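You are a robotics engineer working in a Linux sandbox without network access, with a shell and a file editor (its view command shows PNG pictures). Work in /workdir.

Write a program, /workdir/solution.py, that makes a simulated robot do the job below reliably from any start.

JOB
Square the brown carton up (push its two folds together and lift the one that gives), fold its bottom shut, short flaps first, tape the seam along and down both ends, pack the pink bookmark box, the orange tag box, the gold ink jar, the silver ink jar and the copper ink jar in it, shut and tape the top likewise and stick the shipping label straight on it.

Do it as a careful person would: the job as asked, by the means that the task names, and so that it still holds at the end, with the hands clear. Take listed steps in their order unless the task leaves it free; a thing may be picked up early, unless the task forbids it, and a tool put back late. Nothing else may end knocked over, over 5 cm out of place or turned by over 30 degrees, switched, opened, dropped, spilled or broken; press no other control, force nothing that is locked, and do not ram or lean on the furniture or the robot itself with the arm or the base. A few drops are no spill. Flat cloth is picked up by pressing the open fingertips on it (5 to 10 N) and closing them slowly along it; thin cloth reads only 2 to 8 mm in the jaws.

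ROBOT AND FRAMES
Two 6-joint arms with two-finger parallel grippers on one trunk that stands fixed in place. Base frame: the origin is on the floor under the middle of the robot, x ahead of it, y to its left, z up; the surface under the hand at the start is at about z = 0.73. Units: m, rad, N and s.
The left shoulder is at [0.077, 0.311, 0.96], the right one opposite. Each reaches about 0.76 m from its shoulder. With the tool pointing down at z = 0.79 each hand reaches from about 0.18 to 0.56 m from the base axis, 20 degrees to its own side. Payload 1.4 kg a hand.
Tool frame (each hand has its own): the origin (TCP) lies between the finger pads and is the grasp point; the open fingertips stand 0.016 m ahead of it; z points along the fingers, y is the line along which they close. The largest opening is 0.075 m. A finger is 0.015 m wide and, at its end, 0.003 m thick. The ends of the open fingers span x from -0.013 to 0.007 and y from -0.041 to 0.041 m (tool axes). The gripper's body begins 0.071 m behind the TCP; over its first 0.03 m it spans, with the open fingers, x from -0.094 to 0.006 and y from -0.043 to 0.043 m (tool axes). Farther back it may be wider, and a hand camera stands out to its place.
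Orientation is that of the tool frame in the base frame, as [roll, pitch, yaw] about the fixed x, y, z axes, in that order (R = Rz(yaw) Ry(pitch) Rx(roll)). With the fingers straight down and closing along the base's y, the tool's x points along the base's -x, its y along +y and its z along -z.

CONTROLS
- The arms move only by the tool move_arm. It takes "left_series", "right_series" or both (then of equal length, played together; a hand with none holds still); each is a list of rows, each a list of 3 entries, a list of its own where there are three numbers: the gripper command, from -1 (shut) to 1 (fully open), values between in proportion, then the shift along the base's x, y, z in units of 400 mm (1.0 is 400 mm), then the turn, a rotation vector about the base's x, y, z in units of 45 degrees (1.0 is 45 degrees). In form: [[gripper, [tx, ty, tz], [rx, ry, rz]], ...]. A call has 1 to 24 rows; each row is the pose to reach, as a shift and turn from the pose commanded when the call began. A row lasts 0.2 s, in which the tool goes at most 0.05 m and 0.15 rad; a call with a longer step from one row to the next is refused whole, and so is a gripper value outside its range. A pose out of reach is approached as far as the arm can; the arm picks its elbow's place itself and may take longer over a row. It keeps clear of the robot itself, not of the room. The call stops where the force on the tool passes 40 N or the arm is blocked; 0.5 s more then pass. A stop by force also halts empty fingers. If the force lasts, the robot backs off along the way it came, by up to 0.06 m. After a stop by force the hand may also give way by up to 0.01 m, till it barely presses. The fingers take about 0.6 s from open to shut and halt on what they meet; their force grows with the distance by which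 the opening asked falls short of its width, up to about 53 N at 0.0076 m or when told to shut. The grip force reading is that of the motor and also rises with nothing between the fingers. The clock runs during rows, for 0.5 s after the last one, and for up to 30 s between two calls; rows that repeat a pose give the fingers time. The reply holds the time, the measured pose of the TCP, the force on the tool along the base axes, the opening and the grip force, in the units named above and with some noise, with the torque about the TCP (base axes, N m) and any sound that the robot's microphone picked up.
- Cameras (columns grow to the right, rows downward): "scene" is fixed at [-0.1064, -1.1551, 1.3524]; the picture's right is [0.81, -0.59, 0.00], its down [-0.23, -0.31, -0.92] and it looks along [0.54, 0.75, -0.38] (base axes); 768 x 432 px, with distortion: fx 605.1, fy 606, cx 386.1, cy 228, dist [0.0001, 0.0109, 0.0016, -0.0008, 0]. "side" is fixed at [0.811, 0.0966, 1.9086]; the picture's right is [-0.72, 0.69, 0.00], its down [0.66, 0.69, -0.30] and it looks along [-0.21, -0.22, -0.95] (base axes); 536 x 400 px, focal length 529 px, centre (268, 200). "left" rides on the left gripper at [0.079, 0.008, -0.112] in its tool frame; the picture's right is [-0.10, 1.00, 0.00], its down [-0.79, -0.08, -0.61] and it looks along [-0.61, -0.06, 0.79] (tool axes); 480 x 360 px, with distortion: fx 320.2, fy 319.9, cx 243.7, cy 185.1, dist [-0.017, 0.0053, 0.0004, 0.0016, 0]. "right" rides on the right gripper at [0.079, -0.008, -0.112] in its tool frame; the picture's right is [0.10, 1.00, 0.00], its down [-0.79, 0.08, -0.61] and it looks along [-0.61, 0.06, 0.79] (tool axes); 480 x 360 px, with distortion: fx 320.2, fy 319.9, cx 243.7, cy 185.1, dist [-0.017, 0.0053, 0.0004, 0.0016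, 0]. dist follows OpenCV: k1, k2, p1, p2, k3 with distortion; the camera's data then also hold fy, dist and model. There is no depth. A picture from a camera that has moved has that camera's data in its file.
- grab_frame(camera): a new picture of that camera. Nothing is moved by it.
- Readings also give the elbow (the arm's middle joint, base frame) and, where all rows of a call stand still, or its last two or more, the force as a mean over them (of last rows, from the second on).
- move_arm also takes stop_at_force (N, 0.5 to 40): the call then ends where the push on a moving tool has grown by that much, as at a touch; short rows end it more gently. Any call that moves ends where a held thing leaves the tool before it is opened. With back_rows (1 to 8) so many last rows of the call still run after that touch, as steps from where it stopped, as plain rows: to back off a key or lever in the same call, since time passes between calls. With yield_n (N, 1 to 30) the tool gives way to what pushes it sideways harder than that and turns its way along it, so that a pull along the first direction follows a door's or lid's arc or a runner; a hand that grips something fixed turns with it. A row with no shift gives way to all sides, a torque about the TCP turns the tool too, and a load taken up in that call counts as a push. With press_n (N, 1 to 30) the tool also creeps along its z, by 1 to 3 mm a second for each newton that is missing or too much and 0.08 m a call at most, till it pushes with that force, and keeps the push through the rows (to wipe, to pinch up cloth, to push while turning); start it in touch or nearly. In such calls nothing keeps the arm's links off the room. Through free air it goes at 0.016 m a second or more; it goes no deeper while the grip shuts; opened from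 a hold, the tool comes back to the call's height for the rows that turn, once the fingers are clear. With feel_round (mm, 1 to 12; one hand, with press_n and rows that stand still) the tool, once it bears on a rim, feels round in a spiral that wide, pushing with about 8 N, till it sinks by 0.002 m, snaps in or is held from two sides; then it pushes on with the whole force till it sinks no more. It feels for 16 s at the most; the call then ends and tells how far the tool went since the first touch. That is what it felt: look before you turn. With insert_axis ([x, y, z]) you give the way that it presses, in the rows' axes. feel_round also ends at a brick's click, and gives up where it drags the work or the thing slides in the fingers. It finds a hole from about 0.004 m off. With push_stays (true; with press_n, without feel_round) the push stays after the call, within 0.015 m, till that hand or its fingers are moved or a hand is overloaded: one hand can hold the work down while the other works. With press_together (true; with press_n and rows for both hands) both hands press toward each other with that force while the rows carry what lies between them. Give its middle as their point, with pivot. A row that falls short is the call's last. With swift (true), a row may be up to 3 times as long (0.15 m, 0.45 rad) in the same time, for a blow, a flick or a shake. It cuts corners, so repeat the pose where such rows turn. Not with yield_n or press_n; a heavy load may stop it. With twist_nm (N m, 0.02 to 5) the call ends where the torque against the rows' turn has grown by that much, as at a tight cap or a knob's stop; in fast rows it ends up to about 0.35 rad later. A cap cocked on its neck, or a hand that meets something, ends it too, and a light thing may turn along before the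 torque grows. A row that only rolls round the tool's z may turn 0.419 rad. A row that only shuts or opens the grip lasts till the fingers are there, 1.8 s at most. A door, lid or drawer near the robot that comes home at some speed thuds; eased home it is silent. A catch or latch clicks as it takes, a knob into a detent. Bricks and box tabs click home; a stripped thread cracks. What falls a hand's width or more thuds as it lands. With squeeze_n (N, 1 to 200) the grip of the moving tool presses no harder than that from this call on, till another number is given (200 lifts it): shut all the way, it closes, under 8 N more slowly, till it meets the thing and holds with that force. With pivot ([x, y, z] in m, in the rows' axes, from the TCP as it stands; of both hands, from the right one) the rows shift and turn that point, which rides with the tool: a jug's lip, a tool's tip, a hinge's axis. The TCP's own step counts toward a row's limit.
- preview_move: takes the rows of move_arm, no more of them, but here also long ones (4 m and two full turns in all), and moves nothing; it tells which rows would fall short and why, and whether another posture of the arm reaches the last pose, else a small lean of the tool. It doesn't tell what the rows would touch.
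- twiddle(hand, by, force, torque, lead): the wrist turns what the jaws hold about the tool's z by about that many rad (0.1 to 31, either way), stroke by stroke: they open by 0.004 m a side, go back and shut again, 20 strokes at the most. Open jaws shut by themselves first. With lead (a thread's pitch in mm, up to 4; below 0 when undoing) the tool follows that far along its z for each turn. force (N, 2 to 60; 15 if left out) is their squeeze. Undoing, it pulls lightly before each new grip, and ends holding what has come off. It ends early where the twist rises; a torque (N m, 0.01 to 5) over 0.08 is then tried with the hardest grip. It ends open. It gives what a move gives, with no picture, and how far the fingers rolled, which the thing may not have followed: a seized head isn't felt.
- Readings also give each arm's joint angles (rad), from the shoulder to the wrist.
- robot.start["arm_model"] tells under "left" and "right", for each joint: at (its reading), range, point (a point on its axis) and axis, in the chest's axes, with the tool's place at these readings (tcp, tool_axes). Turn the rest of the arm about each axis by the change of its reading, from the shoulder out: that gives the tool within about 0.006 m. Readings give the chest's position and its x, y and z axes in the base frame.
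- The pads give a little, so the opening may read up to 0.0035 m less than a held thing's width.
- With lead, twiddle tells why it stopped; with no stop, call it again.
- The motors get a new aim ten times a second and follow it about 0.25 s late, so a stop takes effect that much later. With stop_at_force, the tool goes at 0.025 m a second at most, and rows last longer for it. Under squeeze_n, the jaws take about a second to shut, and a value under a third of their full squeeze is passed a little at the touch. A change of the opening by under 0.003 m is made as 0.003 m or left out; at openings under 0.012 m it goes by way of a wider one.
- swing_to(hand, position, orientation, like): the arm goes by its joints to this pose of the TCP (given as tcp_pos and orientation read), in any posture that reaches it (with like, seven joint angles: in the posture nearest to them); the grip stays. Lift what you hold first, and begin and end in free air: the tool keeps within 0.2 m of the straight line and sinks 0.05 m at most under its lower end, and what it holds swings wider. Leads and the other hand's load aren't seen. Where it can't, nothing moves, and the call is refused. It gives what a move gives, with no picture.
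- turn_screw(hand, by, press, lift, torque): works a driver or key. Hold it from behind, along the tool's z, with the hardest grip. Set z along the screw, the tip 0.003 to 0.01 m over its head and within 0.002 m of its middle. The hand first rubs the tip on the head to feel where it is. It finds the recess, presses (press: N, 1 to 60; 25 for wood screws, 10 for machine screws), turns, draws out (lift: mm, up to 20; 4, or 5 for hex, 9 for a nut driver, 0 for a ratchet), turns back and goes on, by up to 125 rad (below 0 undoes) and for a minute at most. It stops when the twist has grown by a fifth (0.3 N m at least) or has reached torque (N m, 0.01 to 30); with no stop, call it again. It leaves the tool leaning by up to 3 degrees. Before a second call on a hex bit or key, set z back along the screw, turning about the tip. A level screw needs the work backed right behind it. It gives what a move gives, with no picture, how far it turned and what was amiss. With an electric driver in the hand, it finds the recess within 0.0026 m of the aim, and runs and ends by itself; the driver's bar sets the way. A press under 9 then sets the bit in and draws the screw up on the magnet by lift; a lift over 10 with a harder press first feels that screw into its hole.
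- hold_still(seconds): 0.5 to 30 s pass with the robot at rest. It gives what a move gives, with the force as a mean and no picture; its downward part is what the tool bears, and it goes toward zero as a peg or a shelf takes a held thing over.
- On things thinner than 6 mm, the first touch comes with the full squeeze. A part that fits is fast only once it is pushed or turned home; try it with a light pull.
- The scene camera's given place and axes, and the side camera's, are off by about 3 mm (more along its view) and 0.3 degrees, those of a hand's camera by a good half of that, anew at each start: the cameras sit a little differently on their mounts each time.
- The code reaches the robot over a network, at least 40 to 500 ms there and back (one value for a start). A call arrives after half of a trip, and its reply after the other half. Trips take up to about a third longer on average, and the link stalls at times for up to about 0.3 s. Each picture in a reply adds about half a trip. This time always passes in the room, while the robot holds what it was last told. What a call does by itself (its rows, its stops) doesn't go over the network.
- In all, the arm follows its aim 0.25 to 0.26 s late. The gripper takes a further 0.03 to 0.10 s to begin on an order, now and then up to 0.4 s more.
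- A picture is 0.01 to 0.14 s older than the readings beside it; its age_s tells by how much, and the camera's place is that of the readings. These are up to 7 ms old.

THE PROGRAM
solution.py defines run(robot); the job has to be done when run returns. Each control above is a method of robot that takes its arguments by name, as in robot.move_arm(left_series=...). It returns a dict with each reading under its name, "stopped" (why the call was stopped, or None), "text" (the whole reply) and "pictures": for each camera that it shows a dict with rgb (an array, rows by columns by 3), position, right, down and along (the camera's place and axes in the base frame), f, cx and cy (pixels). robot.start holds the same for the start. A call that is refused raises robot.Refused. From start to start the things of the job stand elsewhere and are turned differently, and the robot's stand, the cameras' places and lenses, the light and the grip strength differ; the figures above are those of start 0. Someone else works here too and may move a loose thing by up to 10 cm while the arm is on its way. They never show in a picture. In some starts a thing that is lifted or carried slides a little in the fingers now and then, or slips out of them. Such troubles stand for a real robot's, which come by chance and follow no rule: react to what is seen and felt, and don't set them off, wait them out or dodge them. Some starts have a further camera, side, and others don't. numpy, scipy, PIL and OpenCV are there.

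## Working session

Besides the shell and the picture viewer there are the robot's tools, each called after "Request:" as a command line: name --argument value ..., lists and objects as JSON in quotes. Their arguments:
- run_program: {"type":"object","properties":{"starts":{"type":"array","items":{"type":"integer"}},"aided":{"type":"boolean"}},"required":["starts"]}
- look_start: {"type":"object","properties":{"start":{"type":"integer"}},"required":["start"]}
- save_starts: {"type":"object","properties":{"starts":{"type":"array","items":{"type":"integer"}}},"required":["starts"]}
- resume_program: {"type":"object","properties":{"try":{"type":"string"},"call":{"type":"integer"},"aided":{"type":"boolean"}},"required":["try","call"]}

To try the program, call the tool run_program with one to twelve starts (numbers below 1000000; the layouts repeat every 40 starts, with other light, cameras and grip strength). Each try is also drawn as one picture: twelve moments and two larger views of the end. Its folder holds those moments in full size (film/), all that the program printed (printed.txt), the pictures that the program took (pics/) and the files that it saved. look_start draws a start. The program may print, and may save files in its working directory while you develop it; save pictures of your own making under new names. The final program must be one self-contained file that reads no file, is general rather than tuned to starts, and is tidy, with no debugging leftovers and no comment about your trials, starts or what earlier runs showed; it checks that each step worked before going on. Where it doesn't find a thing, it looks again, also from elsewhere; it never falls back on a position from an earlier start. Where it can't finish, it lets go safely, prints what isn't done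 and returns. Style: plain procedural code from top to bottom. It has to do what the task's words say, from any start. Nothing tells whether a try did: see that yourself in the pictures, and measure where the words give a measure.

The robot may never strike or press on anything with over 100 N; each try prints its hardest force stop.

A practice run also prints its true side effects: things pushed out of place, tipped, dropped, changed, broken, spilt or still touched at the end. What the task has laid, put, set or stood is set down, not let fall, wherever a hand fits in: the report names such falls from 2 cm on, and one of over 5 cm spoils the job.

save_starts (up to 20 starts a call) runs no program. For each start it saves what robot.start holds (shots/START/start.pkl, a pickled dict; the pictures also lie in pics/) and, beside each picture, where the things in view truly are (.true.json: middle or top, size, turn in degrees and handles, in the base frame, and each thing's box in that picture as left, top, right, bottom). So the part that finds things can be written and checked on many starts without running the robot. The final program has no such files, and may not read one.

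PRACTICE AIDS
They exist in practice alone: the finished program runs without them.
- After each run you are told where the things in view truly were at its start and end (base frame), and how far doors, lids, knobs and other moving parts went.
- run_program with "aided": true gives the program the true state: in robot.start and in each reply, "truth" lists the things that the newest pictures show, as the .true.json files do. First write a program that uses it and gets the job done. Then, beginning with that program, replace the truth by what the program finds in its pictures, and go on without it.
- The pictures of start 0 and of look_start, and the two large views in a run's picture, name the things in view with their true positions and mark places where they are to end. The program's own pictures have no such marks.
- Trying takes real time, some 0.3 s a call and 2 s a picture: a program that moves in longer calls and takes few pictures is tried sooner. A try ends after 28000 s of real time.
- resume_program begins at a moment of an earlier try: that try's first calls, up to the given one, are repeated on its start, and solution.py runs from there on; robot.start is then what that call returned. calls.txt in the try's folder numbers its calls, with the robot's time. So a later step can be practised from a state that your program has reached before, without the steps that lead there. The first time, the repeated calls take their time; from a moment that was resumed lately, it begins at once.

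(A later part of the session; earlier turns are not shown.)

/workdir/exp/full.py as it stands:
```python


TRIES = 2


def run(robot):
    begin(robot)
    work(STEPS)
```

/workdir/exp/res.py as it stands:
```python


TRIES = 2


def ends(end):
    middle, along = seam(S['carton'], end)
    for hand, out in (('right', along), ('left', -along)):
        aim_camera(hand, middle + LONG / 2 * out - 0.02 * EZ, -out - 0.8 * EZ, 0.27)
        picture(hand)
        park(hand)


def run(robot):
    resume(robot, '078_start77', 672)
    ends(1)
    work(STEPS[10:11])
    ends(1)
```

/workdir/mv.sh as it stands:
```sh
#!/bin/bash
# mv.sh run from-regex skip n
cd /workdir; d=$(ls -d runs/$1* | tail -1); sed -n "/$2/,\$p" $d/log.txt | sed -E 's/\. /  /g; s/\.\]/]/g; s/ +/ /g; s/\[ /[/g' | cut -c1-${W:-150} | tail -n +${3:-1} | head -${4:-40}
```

View /workdir/v/a.png

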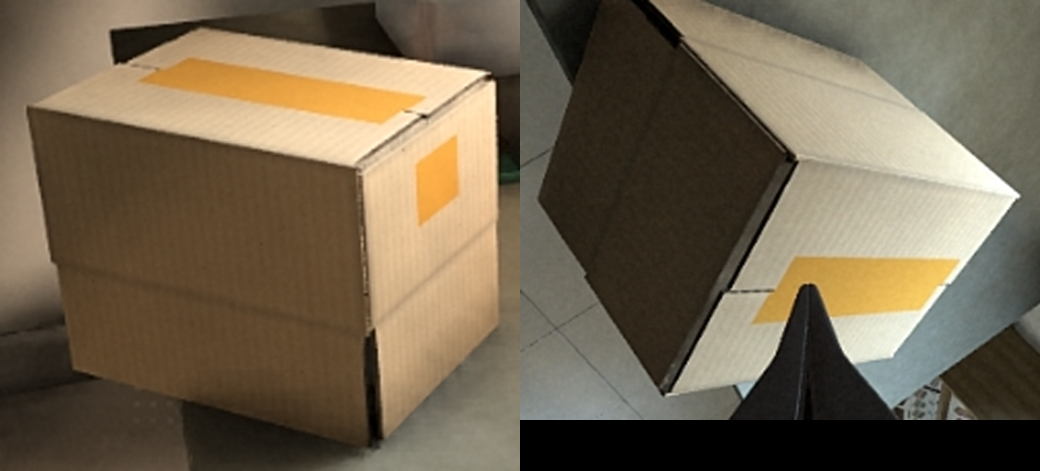

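```bash
cd /workdir; for d in runs/07[6-9]* runs/08*; do if grep -q "^     off" $d/log.txt; then echo -n "${d:5} "; grep -E "^     off|snap|near" $d/log.txt | awk '/snap/{printf "SNAP "; next} /near/{gsub(/[][]/," "); gsub(/\. /," "); printf "N%s:%s,%s/%s ", $2*1000,$3,$5,$7; next} {gsub(/[][]/," "); gsub(/\./,""); if ($2>40 && $2<69 && $2!=60) printf "z%d:x%s/%s ", $2+$10-55,$6,$12; else if ($2>80 && $2!=113) printf "x%d:z%s/%s ", $2-$8-113,$6,$14; else if ($2==113) printf "top%s | ", -$6-$4} END{print ""}' | cut -c1-420; fi; done
```

```text
076_start77 z-18:x-6/9 z-17:x-5/2 z-7:x-3/-1 z-3:x3/-3 z3:x28/-4 top-1 | x-30:z-3/5 x-23:z-4/2 x-21:z-3/-1 x-15:z-3/-1 x3:z19/-4 z-5:x3/-6 SNAP SNAP 
077_start77 SNAP z-17:x-4/7 z-16:x-4/3 z-12:x-4/3 z-11:x-4/3 z2:x12/-0 top-1 | SNAP x-29:z49/-1 x-33:z37/-2 x-33:z30/0 z23:x49/-2 SNAP 
078_start77 SNAP z-18:x-4/8 z-16:x-4/3 z-12:x-4/3 z-7:x-3/3 z1:x5/2 z6:x26/1 top-2 | x-30:z-2/4 x-24:z-4/0 x-17:z-3/-1 x-11:z-3/-1 x6:z18/-4 SNAP z58:x61/-2 SNAP SNAP 
079_start77 SNAP z-16:x-6/7 z-13:x-6/2 z-10:x-6/3 z-4:x-3/3 z3:x5/1 z6:x31/1 top-2 | x-30:z-2/5 x-22:z-4/2 x-18:z-3/-1 x-3:z4/-3 x6:z20/-4 SNAP z-2:x3/-5 SNAP SNAP 
080_start43 z-17:x-4/8 z-17:x-4/3 z-15:x-4/2 z-7:x-3/0 z1:x4/-1 z4:x8/-3 SNAP 
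080_start57 z-22:x-3/8 z-21:x-3/2 z-12:x-3/1 z-10:x-3/-1 z-3:x-1/-1 z4:x5/-1 z11:x35/-5 top-4 | x-30:z-1/4 x-23:z-2/1 x-20:z-2/-1 x-16:z-2/-2 x-12:z-2/-2 x-9:z-2/-2 x9:z15/-5 SNAP 
081_start66 z-18:x-1/8 z-13:x-1/1 z-11:x-1/-0 z-5:x-0/-2 z5:x8/-3 SNAP 
082_start128 z-19:x-6/7 z-15:x-6/4 z-12:x-6/1 z-2:x1/-0 z3:x4/-1 z7:x28/-3 top-1 | x-32:z-2/4 x-25:z-3/2 x-22:z-3/-2 x-17:z-3/-1 x-11:z-3/-2 x5:z14/-4 N9:4,-2/-3 N15:5,-1/-4 N25:4,0/-3 N37:4,1/-5 N50:4,2/-5 SNAP SNAP 
089_start111 z-20:x-1/8 z-16:x-1/1 z-11:x-1/-2 z-6:x-1/-1 z2:x-0/-2 z7:x2/-2 z16:x22/-4 SNAP top-4 | x-43:z-1/1 x-28:z-2/-1 x-24:z-2/-4 x-21:z-2/-4 x-18:z-2/-5 x-15:z-2/-6 x-9:z-2/-4 x-3:z-1/-5 x4:z3/-6 x8:z4/-6 x12:z2/-7 x16:z2/-6 x22:z2/-7 x26:z1/-5 SNAP 
```

```bash
cd /workdir; cat runs/089_start111/printed.txt | cut -c1-200; W=260 ./mv.sh 089_start111 'TROUBLE 354' 1 8;  W=200 ./mv.sh 089_start111 'long flaps \[80' 1 18
```

```text
While squaring the carton up: the carton is not as it should be.
While shutting and taping the bottom: the tape gun did not come round the carton's edge.
While letting go: a pose is out of the right arm's reach.
While shutting and taping the bottom: a pose is out of the right arm's reach.
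Not done: shutting and taping the bottom; turning the carton over; packing the pink bookmark box; packing the orange tag box; packing the gold ink jar; packing the silver ink jar; packing the copper i
TROUBLE 354 the tape gun did not come round the carton's edge
 #355 r [296 5 1121] e [11 1 23] F [0 -0 -6] w21.7/57 
travel right 0.003 [0.042 0.013]
 #356 r [588 -573 1105] e [159 68 322] F [-6 3 -9] w21.7/57 
 ! heard: snap
 #357 r [565 -638 1091] e [136 4 308] F [-0 0 -3] w21.7/56 
 ! right hand out of reach, approached as far as the arm can: row 3 (row 3: the arm can't take that pose from this posture; short by 0.01 m and 0.035 rad)
travel right 0.003 [0.039 0.013]
long flaps [80, 120]
MARK shut 379
travel right 0.003 [0.039 0.028]
TROUBLE 379 a pose is out of the right arm's reach
 #380 r [588 -630 1173] e [24 7 52] F [3 -2 2] w49.7/0 
 ! heard: thud
travel right 0.003 [0.049 0.013]
 #381 r [461 -639 833] e [32 2 50] F [-0 -1 1] w49.7/0 
 #382 r [458 -635 786] e [29 6 43] F [-0 1 2] w49.7/0 
 #383 r [457 -634 782] e [28 7 39] F [-2 3 1] w69.6/0 
 #384 r [449 -632 808] e [20 9 15] F [-0 1 -2] w69.6/0 
 #385 l [418 -138 909] e [-4 2 -5] F [-1 -0 14] w65.8/0 
 #386 l [420 -142 935] e [-1 -1 -10] F [-1 1 -3] w66.1/0 
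travel left 0.014 [0.027 0.068]
 #387 l [384 360 983] e [-1 3 -7] F [-0 -0 1] w66.1/0 
travel right 0.009 [0.011 0.068]
 #388 r [374 -434 1007] e [15 6 17] F [2 -2 2] w69.6/0 
```

```bash
cd /workdir; wc -l src/*.py exp/common.py exp/full.py; cat m.sh r.sh; cat src/base.py
```

```text
   583 src/base.py
    69 src/carton.py
    74 src/dbg.py
   193 src/flaps.py
   182 src/gun.py
    96 src/label.py
    70 src/main.py
   180 src/pack.py
   225 src/see.py
   221 src/square.py
   141 src/survey.py
   233 src/things.py
   108 src/turn.py
    53 exp/common.py
     8 exp/full.py
  2436 total
#!/bin/bash
cd /workdir; ./mk.sh src/base.py src/dbg.py src/carton.py exp/common.py $(for f in see things survey square turn flaps gun pack label main; do [ -f src/$f.py ] && echo src/$f.py; done) exp/$1.py
#!/bin/bash
# r.sh run n first last : builds a program that resumes there with these steps
cd /workdir; cat > exp/res.py <<E


TRIES = ${5:-2}


def run(robot):
    resume(robot, '$1', $2)
    work(STEPS[$3:$4])
E
./m.sh res
import numpy as np
import cv2
from scipy.ndimage import map_coordinates
from scipy.optimize import least_squares
from scipy.spatial.transform import Rotation

S = {}
HANDS = ('left', 'right')
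OTHER = {'left': 'right', 'right': 'left'}
EX, EY, EZ = np.eye(3)
TABLE = 0.73
LOW = np.array([-2.58, -1.535, 0.035, -1.535, -1.535, -2.059])
HIGH = np.array([2.58, 2.059, 3.05, 1.535, 1.535, 2.059])
DRAG = np.radians([0.42, 1.0, 1.0, 1.0, 1.1, 0.85])
STIFF = np.array([80.0, 80.0, 80.0, 10.0, 10.0, 10.0])
TIP = np.array([0.001, 0.0, 0.016])
TIP_CORNERS = np.array([[x, y, 0.016] for x in (-0.004, 0.007) for y in (-0.002, 0.002)])


class Trouble(Exception):
    pass


# ---------------------------------------------------------------- geometry

def vec(*a):
    return np.array(a, float)


def unit(v):
    v = np.asarray(v, float)
    return v / np.linalg.norm(v)


def heading(deg):
    return vec(np.cos(np.radians(deg)), np.sin(np.radians(deg)), 0)


def bearing(v):
    return np.degrees(np.arctan2(v[1], v[0]))


def wrap(deg, period=360):
    return (deg + period / 2) % period - period / 2


def from_rotvec(v):
    a = np.sqrt(v[0] * v[0] + v[1] * v[1] + v[2] * v[2])
    if a < 1e-12:
        return np.eye(3)
    K = np.array([[0, -v[2], v[1]], [v[2], 0, -v[0]], [-v[1], v[0], 0]]) / a
    return np.eye(3) + np.sin(a) * K + (1 - np.cos(a)) * K @ K


def rot(axis, deg):
    return from_rotvec(unit(axis) * np.radians(deg))


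def turns(axis, a):
    """Rotations about base axis number axis, for an array of angles."""
    M, i, j = np.zeros(np.shape(a) + (3, 3)), (axis + 1) % 3, (axis + 2) % 3
    M[..., axis, axis] = 1
    M[..., i, i] = M[..., j, j] = np.cos(a)
    M[..., j, i], M[..., i, j] = np.sin(a), -np.sin(a)
    return M


def rotvec(R):
    return Rotation.from_matrix(R).as_rotvec()


def cross(a, b):
    return vec(a[1] * b[2] - a[2] * b[1], a[2] * b[0] - a[0] * b[2], a[0] * b[1] - a[1] * b[0])


def frame(z, x):
    z = unit(z)
    x = unit(np.asarray(x, float) - z * np.dot(x, z))
    return np.stack([x, cross(z, x), z], 1)


def between(a, b, t):
    return a[0] + (b[0] - a[0]) * t, from_rotvec(rotvec(b[1] @ a[1].T) * t) @ a[1]


def shifted(a, by):
    return a[0] + by, a[1]


def within(outer, inner):
    return outer[0] + outer[1] @ inner[0], outer[1] @ inner[1]


def tip_at(p, R, tip=TIP):
    return np.asarray(p, float) - R @ tip, R


def touching(p, R, into):
    """The tool pose whose shut fingertips just meet a surface at p, pressing along into."""
    ahead = ((TIP_CORNERS - TIP) @ (into @ R)[..., None]).max(-2)
    return p - ahead * into - R @ TIP, R


# ---------------------------------------------------------------- the arms' model

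def shoulder(hand):
    return vec(0.06, 0.3 if hand == 'left' else -0.3, 0.96)


def links(hand, q):
    """Elbow, wrist and tool pose of the nominal arm at these joint angles."""
    turn, upper, lower = turns(2, q[..., 0]), q[..., 1, None], q[..., 1, None] + q[..., 2, None] - 0.2402
    ahead = turn[..., 0]
    elbow = shoulder(hand) + (0.02 + 0.264 * np.sin(upper)) * ahead + 0.264 * np.cos(upper) * EZ
    wrist = elbow + 0.2522 * (np.sin(lower) * ahead + np.cos(lower) * EZ)
    link = turn @ turns(1, q[..., 1] + q[..., 2] + q[..., 3] - np.pi / 2)
    R = (link @ turns(2, q[..., 4]) @ turns(0, q[..., 5]))[..., ::-1] * vec(-1, 1, 1)
    return elbow, wrist, wrist + 0.074 * link[..., 0] + 0.1663 * R[..., 2] + 0.044 * R[..., 0], R


def forward(hand, q):
    return links(hand, q)[2:]


def inverse(hand, p, R):
    """The joint angles of the nominal arm for a tool pose; the elbow comes out beyond straight where it is too far."""
    x, z = R[..., 0], R[..., 2]
    w = p - 0.1663 * z - 0.044 * x - shoulder(hand)
    q1 = np.arctan2(w[..., 1], w[..., 0])
    turn = turns(2, q1)
    q5 = np.arcsin(np.clip((z * turn[..., 1]).sum(-1), -1, 1))
    pitch = (np.arctan2(-z[..., 2], (z * turn[..., 0]).sum(-1)) + 2) % (2 * np.pi) - 2
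    link = turn @ turns(1, pitch) @ turns(2, q5)
    q6 = np.arctan2((x * link[..., 1]).sum(-1), -(x * link[..., 2]).sum(-1))
    r, h = np.hypot(w[..., 0], w[..., 1]) - 0.02 - 0.074 * np.cos(pitch), w[..., 2] + 0.074 * np.sin(pitch)
    c = (r * r + h * h - 0.264 ** 2 - 0.2522 ** 2) / (2 * 0.264 * 0.2522)
    bend = np.where(c < 1, np.arccos(np.clip(c, -1, 1)), 1 - c)
    q2 = np.arctan2(r, h) - np.arctan2(0.2522 * np.sin(bend), 0.264 + 0.2522 * np.cos(bend))
    q3 = bend + 0.2402
    return np.stack([q1, q2, q3, pitch - (q2 + q3 - np.pi / 2), q5, q6], -1)


def true_pose(hand, q, fault=None):
    """Where the tool really is at these joint readings, given the arm's joint offsets and the shift and tilt of its base."""
    fault = S['fault'][hand] if fault is None else fault
    p, R = forward(hand, q + fault[:6])
    B = from_rotvec(vec(fault[9], fault[10], 0))
    return shoulder(hand) + (p - shoulder(hand)) @ B.T + fault[6:9], B @ R


def joints(hand, p, R):
    """The joint readings that bring the tool to a true pose."""
    fault = S['fault'][hand]
    B = from_rotvec(vec(-fault[9], -fault[10], 0))
    return inverse(hand, shoulder(hand) + (p - fault[6:9] - shoulder(hand)) @ B.T, B @ R) - fault[:6]


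def strain(hand, q, force, point):
    """How far the soft joints must be led for a point of the tool to push with this force."""
    p, R = forward(hand, q + np.vstack([np.zeros(6), np.eye(6) * 1e-4]))
    tips = p + R @ point
    return (tips[1:] - tips[0]) @ force / 1e-4 / STIFF


def lead(hand, at, force, point=TIP):
    """How far the tool's aim must lie beyond a pose for a point of it to push with this force."""
    q = joints(hand, *at)
    return np.linalg.norm(forward(hand, q + strain(hand, q, force, point))[0] - forward(hand, q)[0])


def slack(q):
    """How far the joints stay from their ends (rad); below 0 they are out of range."""
    return np.minimum(np.minimum(q - LOW, HIGH - q).min(-1), q[..., 2] - 0.45)


def room(hand, p, R):
    return slack(joints(hand, p, R))


def read_pose(hand, reply=None):
    r = reply or S['last']
    return vec(*r[hand + '_tcp_pos']), Rotation.from_euler('xyz', r[hand + '_orientation']).as_matrix()


def read_joints(hand):
    return inverse(hand, *read_pose(hand))


def pose(hand):
    return true_pose(hand, read_joints(hand))


def goal(hand):
    return true_pose(hand, S['want'][hand])


def tip(hand):
    p, R = pose(hand)
    return p + R @ S['point'][hand]


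def lag(hand):
    p, R = goal(hand)
    return np.linalg.norm(tip(hand) - p - R @ S['point'][hand])


def width(hand):
    return S['last'][hand + '_gripper_width']


# ---------------------------------------------------------------- moving

def begin(robot):
    S.update(robot=robot, last=robot.start, things={}, at={}, maybe=[], taken={}, packed=[], heard='', cast={}, nudge={}, fixed=[name for name in robot.start['pictures'] if name not in HANDS])
    for key in ('aim', 'want'):
        S[key] = {h: read_joints(h) for h in HANDS}
    for key, n in (('fault', 11), ('way', 6), ('trim', 6), ('push', 3), ('load', 4), ('held', (0, 4))):
        S[key] = {h: np.zeros(n) for h in HANDS}
    S['grip'] = {h: 1.0 for h in HANDS}
    S['point'] = {h: TIP for h in HANDS}


def steps(a, b, step, turn):
    return max(1, int(np.ceil(max(np.linalg.norm(b[0] - a[0]) / step, np.linalg.norm(rotvec(b[1] @ a[1].T)) / turn))))


def play(plan, **options):
    """Runs equally long lists of (joint angles, push) for one hand or both, leading each joint by its friction and load."""
    aims = {}
    for h, path in plan.items():
        if min(slack(q) for q, _ in path) < 0.02:
            raise Trouble('a pose is out of the %s arm\'s reach' % h)
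    for h, path in plan.items():
        aims[h] = [forward(h, S['aim'][h])]
        for q, push in path:
            S['way'][h] = np.clip(S['way'][h] + (q - S['want'][h]) / 0.005, -1, 1)
            S['trim'][h] = S['trim'][h] * np.exp(-np.abs(q - S['want'][h]).max() / 0.6)
            more = DRAG * S['way'][h] + S['trim'][h]
            more += strain(h, q, push, S['point'][h]) + strain(h, q, S['load'][h][3] * EZ, S['load'][h][:3])
            aims[h].append(forward(h, np.clip(q + more, np.maximum(LOW + 0.01, vec(-9, -9, 0.3, -9, -9, -9)), HIGH - 0.01)))
            S['want'][h], S['push'][h] = q, push
    rows = []
    for i in range(len(path)):
        n = max(steps(a[i], a[i + 1], 0.049, 0.147) for a in aims.values())
        rows += [{h: between(a[i], a[i + 1], (k + 1) / n) for h, a in aims.items()} for k in range(n)]
    for i in range(0, len(rows), 24):
        series = {}
        for h in plan:
            p0, R0 = forward(h, S['aim'][h])
            series[h + '_series'] = [[float(S['grip'][h]), ((row[h][0] - p0) / 0.4).tolist(), (rotvec(row[h][1] @ R0.T) / (np.pi / 4)).tolist()]
                                     for row in rows[i:i + 24]]
            S['aim'][h] = inverse(h, *rows[i:i + 24][-1][h])
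        reply = S['last'] = S['robot'].move_arm(**series, **options)
        trace(reply, plan)
        S['heard'] += str(reply.get('heard'))
        if reply['stopped'] or 'out of reach' in reply['text']:
            take_stock(plan, reply['stopped'])
            return False
    return True


def take_stock(moved, stopped):
    """After a call has ended early. A stop takes the lead off both arms, so the one that stood by has to press anew."""
    for hand in HANDS:
        q = read_joints(hand)
        if stopped:
            S['aim'][hand] = q
        elif hand in moved:
            S['aim'][hand] = q + DRAG * np.sign(S['aim'][hand] - q)
        if hand in moved:
            S['want'][hand] = q
            for key in ('way', 'trim', 'push'):
                S[key][hand] = S[key][hand] * 0
    for hand in HANDS:
        if stopped and S['push'][hand].any():
            stay(hand)
    S['last']['stopped'] = stopped


def move(step=0.03, turn=0.12, rest=1, options=None, **ways):
    """Moves one hand or both along straight lines through lists of (place, axes) or (place, axes, push); two lists go together."""
    count, plan = max(len(w) for w in ways.values()), {h: [] for h in ways}
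    for h, way in ways.items():
        way = [goal(h) + (S['push'][h],)] + list(way) + [way[-1]] * (count - len(way))
        for i in range(count):
            way[i + 1] = (tuple(way[i + 1]) + way[i][2:])[:3]
        ways[h] = way
    for i in range(count):
        n = max(max(steps(w[i], w[i + 1], step, turn), int(np.ceil(np.linalg.norm(w[i + 1][2] - w[i][2]) / 2))) for w in ways.values())
        for h, w in ways.items():
            plan[h] += [(joints(h, *between(w[i], w[i + 1], t)), w[i][2] + (w[i + 1][2] - w[i][2]) * t) for t in np.arange(1, n + 1) / n]
    return play({h: path + path[-1:] * rest for h, path in plan.items()}, **(options or {}))


def go(hand, *poses, **kw):
    return move(**{hand: poses}, **kw)


def must(done, what):
    if not done:
        raise Trouble(what)


def push(**forces):
    return move(**{h: [goal(h) + (f,)] for h, f in forces.items()})


def press(hand, at, force):
    """Presses down at a pose with as much of a force as the soft arm gives without taking itself for blocked."""
    force = min(force, force * 0.075 / (lead(hand, at, -force * EZ, S['point'][hand]) + 1e-9))
    must(any(go(hand, at + (-share * force * EZ,), step=0.01) for share in (1, 0.7)), 'the %s hand cannot press there' % hand)


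def stay(*hands, rows=2, **options):
    return play({h: [(S['want'][h], S['push'][h])] * rows for h in hands}, **options)


def settle(*hands, tol=0.0015, tries=3):
    """Leads the joints of hands in free air on till they stand where they are wanted."""
    for _ in range(tries):
        off = [h for h in hands if lag(h) > tol]
        if not off:
            return
        for h in off:
            miss = S['want'][h] - read_joints(h)
            miss[np.abs(miss) < 0.002] = 0
            way = S['way'][h]
            S['trim'][h] = np.clip(S['trim'][h] + 0.8 * miss * np.abs(way), -0.12, 0.12)
            S['way'][h] = np.where(miss == 0, way, np.sign(miss) * np.where(way * miss > 0, 1, 0.7))
        stay(*off)


def open_to(hand, opening):
    """Sets the opening that the fingers take with the next move."""
    S['grip'][hand] = np.clip(opening / 0.0375 - 1, -1, 1)


def grip(hand, opening, rows=3, **options):
    open_to(hand, opening)
    stay(hand, rows=rows, **options)
    return width(hand)


# ---------------------------------------------------------------- planning

def box(middle, axes, half):
    return np.asarray(middle, float), axes, np.asarray(half, float)


def obstacles(*but):
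    """The table, the robot's trunk and the known things as boxes, without those named."""
    fixed = [box([0.7, 0, TABLE - 0.2], np.eye(3), [0.55, 2, 0.2]), box([-0.12, 0, 0.59], np.eye(3), [0.3, 0.42, 0.3]),
             box([-0.19, 0, 0.9], np.eye(3), [0.3, 0.35, 0.1])]
    return fixed + [b for name, boxes in S['things'].items() if name not in but for b in boxes]


def hand_shape(hand, opening=None):
    """Balls that cover a hand and what it holds: tool x, y, z, radius and the gap that each should keep."""
    half = ((S['grip'][hand] + 1) * 0.0375 if opening is None else opening) / 2
    balls = []
    for d in np.arange(0.012, 0.088, 0.005):
        thick = 0.002 + 0.176 * d + 0.18 * max(0, d - 0.025)
        balls += [[x, y, 0.016 - d, 0, 0.13 * d] for x in (0.007, -0.004 - 0.9 * d) for y in (-half - thick, half + thick)]
    balls += [[0.002 - 0.45 * d, side * (half + 0.36 * d - 0.012), 0.016 - d, 0.01, 0.008] for d in (0.05, 0.072) for side in (-1, 1)]
    balls += [[x, y, -0.086, 0.016, 0.012] for x in (-0.08, -0.056, -0.032, -0.008) for y in (-0.03, 0, 0.03)]
    balls += [[0.079, 0, -0.115, 0.02, 0.012], [0.05, 0, -0.125, 0.01, 0.012], [0.02, 0, -0.13, 0.012, 0.012]]
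    balls += [[-0.044, 0, z, 0.036, 0.015] for z in (-0.125, -0.166, -0.2)]
    return np.vstack([balls, np.c_[S['held'][hand], np.full(len(S['held'][hand]), 0.012)]])


def arm_balls(hand, q, shape):
    """The middles of the balls of a hand and its arm at joint readings q, with their radii and gaps."""
    p, R = true_pose(hand, q)
    q = q + S['fault'][hand][:6]
    elbow, wrist = links(hand, q)[:2]
    link = turns(2, q[..., 0]) @ turns(1, q[..., 1] + q[..., 2] + q[..., 3] - np.pi / 2)
    motor = [wrist + link @ vec(x, 0, z) for x, z in ((0.074, 0.052), (0.074, 0.084), (0.035, 0.03))]
    arm = np.stack(motor + [wrist + (elbow - wrist) * t for t in (0, 0.25, 0.5, 0.75, 1)] + [elbow + (shoulder(hand) - elbow) * t for t in (0.2, 0.4)], -2)
    middles = np.concatenate([p[..., None, :] + shape[:, :3] @ R.swapaxes(-1, -2), arm], -2)
    return middles, np.r_[shape[:, 3], [0.033] * 3, [0.045] * 4, [0.06, 0.06, 0.05]], np.r_[shape[:, 4], [0.02] * 10]


def gaps(middles, boxes):
    """The distance of points from the nearest box; below 0 inside."""
    flat, best = middles.reshape(-1, 3).astype(np.float32), np.inf
    for middle, axes, half in boxes:
        d = np.abs(flat @ axes.astype(np.float32) - (middle @ axes).astype(np.float32)) - half.astype(np.float32)
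        outside = np.maximum(d, 0)
        best = np.minimum(best, np.sqrt(np.einsum('ij,ij->i', outside, outside)) + np.minimum(np.maximum(np.maximum(d[:, 0], d[:, 1]), d[:, 2]), 0))
    return best.reshape(middles.shape[:-1])


def apart(middles, hand, q):
    """The distance of points from an arm that stands at q."""
    others, radii, _ = arm_balls(hand, q, hand_shape(hand))
    keep = np.r_[np.arange(0, 64, 7), np.arange(64, len(radii))]
    d = np.sqrt(np.maximum((middles ** 2).sum(-1)[..., None] - 2 * middles @ others[keep].T + (others[keep] ** 2).sum(-1), 0))
    return (d - np.maximum(radii[keep], 0.012)).min(-1)


def crowding(hand, q, other):
    """The least distance from the axis of one hand to that of the other arm; the robot stops where it falls to about 0.12."""
    lines = []
    for h, angles in ((hand, q), (OTHER[hand], other)):
        elbow, wrist, p, R = links(h, angles)
        lines.append([np.stack([p, p + R @ vec(-0.044, 0, -0.086), p + R @ vec(-0.044, 0, -0.166)], -2)[..., None, :],
                      np.stack([elbow + (end - elbow) * t for end in (wrist, shoulder(h)) for t in np.arange(0, 0.9, 0.2)], -2)[..., None, :, :]])
    return np.minimum(*[np.linalg.norm(a[0] - b[1], axis=-1).min((-2, -1)) for a, b in (lines, lines[::-1])])


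def give(hand, p, R, force):
    """About how far the soft wrist gives when the tool pushes with a force."""
    lever = p - links(hand, joints(hand, p, R))[1]
    return np.linalg.norm(np.cross(lever, force), axis=-1) * np.linalg.norm(lever, axis=-1) / STIFF[3]


def tool_axes():
    """Orientations of the tool all over the lower half of the sphere."""
    if 'axes' not in S:
        S['axes'] = np.array([rot(heading(az + 90), -tilt) @ frame(-EZ, heading(spin))
                              for tilt in range(0, 91, 10) for az in np.linspace(0, 360, int(24 * np.sin(np.radians(tilt))) + 1, endpoint=False)
                              for spin in range(0, 360, 20)])
    return S['axes']


def pose_costs(hand, p, R, boxes, other=None, opening=None, soft=()):
    """What speaks against each of many tool poses: joints near their ends, boxes and the other arm too near.
    The fingers' ends may touch the soft boxes."""
    q = joints(hand, p, R)
    free = slack(q)
    cost, ok = np.full(len(q), np.inf), free > 0.08
    if ok.any():
        middles, radii, gap = arm_balls(hand, q[ok], hand_shape(hand, opening))
        d = gaps(middles, boxes)
        if len(soft):
            d[:, 12:] = np.minimum(d[:, 12:], gaps(middles[:, 12:], soft) + 0.003)
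        wrist = np.linalg.norm((middles[:, -7] - shoulder(hand))[:, :2], axis=1)
        cost[ok] = (np.maximum(0.45 - free[ok], 0) / 0.25) ** 2 + (np.maximum(0.16 - wrist, 0) / 0.03) ** 2
        cost[ok] += (np.maximum(0.16 - np.linalg.norm(middles[:, 64:86] - shoulder(hand), axis=-1).min(-1), 0) / 0.02) ** 2
        if other is not None:
            d = np.minimum(d, apart(middles, OTHER[hand], other) - 0.01)
            cost[ok] += (np.maximum(0.16 - crowding(hand, q[ok], other), 0) / 0.01) ** 2
        clear = ((d - radii) / gap).min(-1)
        cost[ok] += (np.maximum(1.3 - clear, 0) / 0.6) ** 2 + (np.maximum(0.5 - clear, 0) / 0.12) ** 2
    return cost


def touches(at, into, **more):
    """A stage at which the shut fingertips meet a surface."""
    return dict(poses=touching(at, tool_axes(), into), opening=0, **more)


def pinches(at, normal, opening, **more):
    """A stage at which the fingers close along a normal."""
    first = frame(cross(normal, vec(0.3, 0.2, 1)), normal)[:, [1, 0, 2]] * vec(-1, 1, 1)
    R = np.array([rot(normal, a) @ first * flip for a in range(0, 360, 5) for flip in (vec(1, 1, 1), vec(-1, -1, 1))])
    return dict(poses=(np.tile(at, (len(R), 1)), R), opening=opening, **more)


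def plan(hand, stages):
    """Picks a tool pose for each stage, so that the hand keeps clear and turns little.
    A stage holds poses, opening and boxes, and perhaps soft (boxes), other (the other arm's joints),
    off (a shift that the tool must be able to make), turn (which it should follow from the stage before) and force (with which it is to push)."""
    layers = []
    for stage in stages:
        p, R = stage['poses']
        cost = (give(hand, p, R, stage.get('force', np.zeros(3))) / 0.02) ** 2
        for at in [p] + ([p + stage['off']] if 'off' in stage else []):
            cost = cost + pose_costs(hand, at, R, stage['boxes'], stage.get('other'), stage['opening'], stage.get('soft', ()))
        keep = np.argsort(cost)[:500]
        keep = keep[cost[keep] < 60]
        if not len(keep):
            return None, np.inf
        total, came = cost[keep], None
        if layers:
            before, sofar, _ = layers[-1]
            turned = stage.get('turn', np.eye(3)) @ before[1]
            swing = np.arccos(np.clip((R[keep].reshape(-1, 9) @ turned.reshape(-1, 9).T - 1) / 2, -1, 1))
            options = sofar + (swing / 0.5) ** 2 + 0.6 * swing + 100 * (swing > 0.9)
            came, total = options.argmin(1), total + options.min(1)
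        layers.append(((p[keep], R[keep]), total, came))
    k, poses = layers[-1][1].argmin(), []
    cost = layers[-1][1][k]
    for (p, R), _, came in layers[::-1]:
        poses.insert(0, (p[k], R[k]))
        k = k if came is None else came[k]
    return poses, cost


def easiest(hand, ways, boxes, opening=None):
    """Of (extra cost, list of poses), the list that the arm can follow most easily, with its cost."""
    p, R = [np.array([at[i] for _, way in ways for at in way]) for i in (0, 1)]
    costs = pose_costs(hand, p, R, boxes, None, opening).reshape(len(ways), -1).max(1) + [extra for extra, _ in ways]
    return ways[costs.argmin()][1], costs.min()


def joint_line(corners, step):
    path = [corners[0][None]]
    for a, b in zip(corners, corners[1:]):
        n = int(np.abs(b - a).max() / step) + 1
        path.append(a + (b - a) * np.arange(1, n + 1)[:, None] / n)
    return np.vstack(path)


def travel(hand, target, roughly=False):
    """Takes a hand by its joints to a pose, on a way that keeps clear of the things and of the other arm.
    Where the robot will not go the whole way, it tries another; roughly, it is content with as far as it got."""
    for k in range(3):
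        if play({hand: [(q, np.zeros(3)) for q in free_way(hand, joints(hand, *target), k)]}) or roughly:
            return
        must(not S['last']['stopped'], 'the %s arm was stopped on its way' % hand)
    raise Trouble('the %s arm does not get where it should' % hand)


def free_way(hand, q1, seed):
    """Joint angles that lead to q1 clear of everything; with seed 0, the straight way is among those tried."""
    boxes, shape = obstacles(), hand_shape(hand)
    shape = np.vstack([shape, np.r_[TIP, 0.008, 0]])

    def clearance(q):
        (middles, radii, _), other = arm_balls(hand, q, shape), S['want'][OTHER[hand]]
        return np.minimum((np.minimum(gaps(middles, boxes), apart(middles, OTHER[hand], other) - 0.01) - radii).min(-1), crowding(hand, q, other) - 0.125)

    q0 = S['want'][hand]
    ends = np.maximum(clearance(np.array([q0, q1])), 0.004)
    ways, chance = [[q0, q1]][seed:], np.random.default_rng(seed)
    for k in range(80 * seed, 300):
        lift = [vec(0, -chance.uniform(0, 0.25 + k / 300), 0, 0, 0, 0) + chance.normal(0, 0.04 + k / 900, 6) for _ in range(2)]
        t = chance.uniform(0, 0.4, 2) * (k % 2)
        ways.append([q0, q0 + (q1 - q0) * t[0] + lift[0], q1 + (q0 - q1) * t[1] + lift[1], q1])
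    best = -np.inf, None
    for way in sorted(ways, key=lambda w: np.abs(np.diff(w, axis=0)).max(1).sum()):
        q = joint_line(way, 0.04)[1:]
        if slack(q).min() < min(0.08, slack(q0), slack(q1)):
            continue
        need = np.minimum(0.03, np.minimum(ends[0] - 0.003 + 0.06 * np.abs(q - q0).max(1), ends[1] - 0.003 + 0.06 * np.abs(q - q1).max(1)))
        best = max(best, ((clearance(q) - need).min(), way), key=lambda b: b[0])
        if best[0] >= 0:
            break
    log('travel', hand, round(best[0], 3), ends.round(3))
    if best[0] < -0.02:
        raise Trouble('the %s arm finds no free way' % hand)
    return list(joint_line(best[1], 0.1)[1:]) + [q1]


def let_off(hand):
    """Notes that a hand holds nothing."""
    S['held'][hand], S['load'][hand] = np.zeros((0, 4)), np.zeros(4)
    S['taken'].pop(hand, None)


def withdraw(hand, by):
    """Shifts the fingertips, leaning the tool as far as the arm needs to get there."""
    p, R = goal(hand)
    axis = cross(p - shoulder(hand), EZ)
    poses = [tip_at(p + R @ TIP + by, rot(axis, lean) @ R) for lean in (0, 6, -6, 12, -12, 18, 26, 34)]
    go(hand, max(poses, key=lambda pose: min(room(hand, *pose), 0.15)) + (np.zeros(3),))


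def park(hand):
    way = heading(10 if hand == 'left' else -25)
    travel(hand, tip_at(shoulder(hand) + 0.33 * way + 0.03 * EZ, frame(0.5 * way - EZ, -way)))


def camera_mount(hand):
    """The hand camera's place and its axes (right, down, along) in the tool frame."""
    s = 1 if hand == 'left' else -1
    right, along = vec(-0.10 * s, 1, 0), unit(vec(-0.61, -0.06 * s, 0.79))
    right = unit(right - along * (right @ along))
    return vec(0.079, 0.008 * s, -0.112), np.stack([right, cross(along, right), along], 1)


def aim_camera(hand, target, toward, distance):
    """Brings a hand's camera to look at a target, as nearly along toward as the arm allows."""
    at, axes = camera_mount(hand)
    sight = unit(axes @ vec(0, -0.22, 1))
    R = np.concatenate([tool_axes()] * 3)
    far = distance * np.repeat([1, 0.85, 1.2], len(tool_axes()))
    p = target - far[:, None] * (R @ sight) - R @ at
    cost = pose_costs(hand, p, R, obstacles(), S['want'][OTHER[hand]], 0.075) + 12 * (1 - R @ sight @ unit(toward)) + np.abs(far / distance - 1) * 2
    i = cost.argmin()
    log('aim', hand, cost[i].round(1), (R[i] @ sight).round(2), far[i])
    travel(hand, (p[i], R[i]), roughly=True)
```

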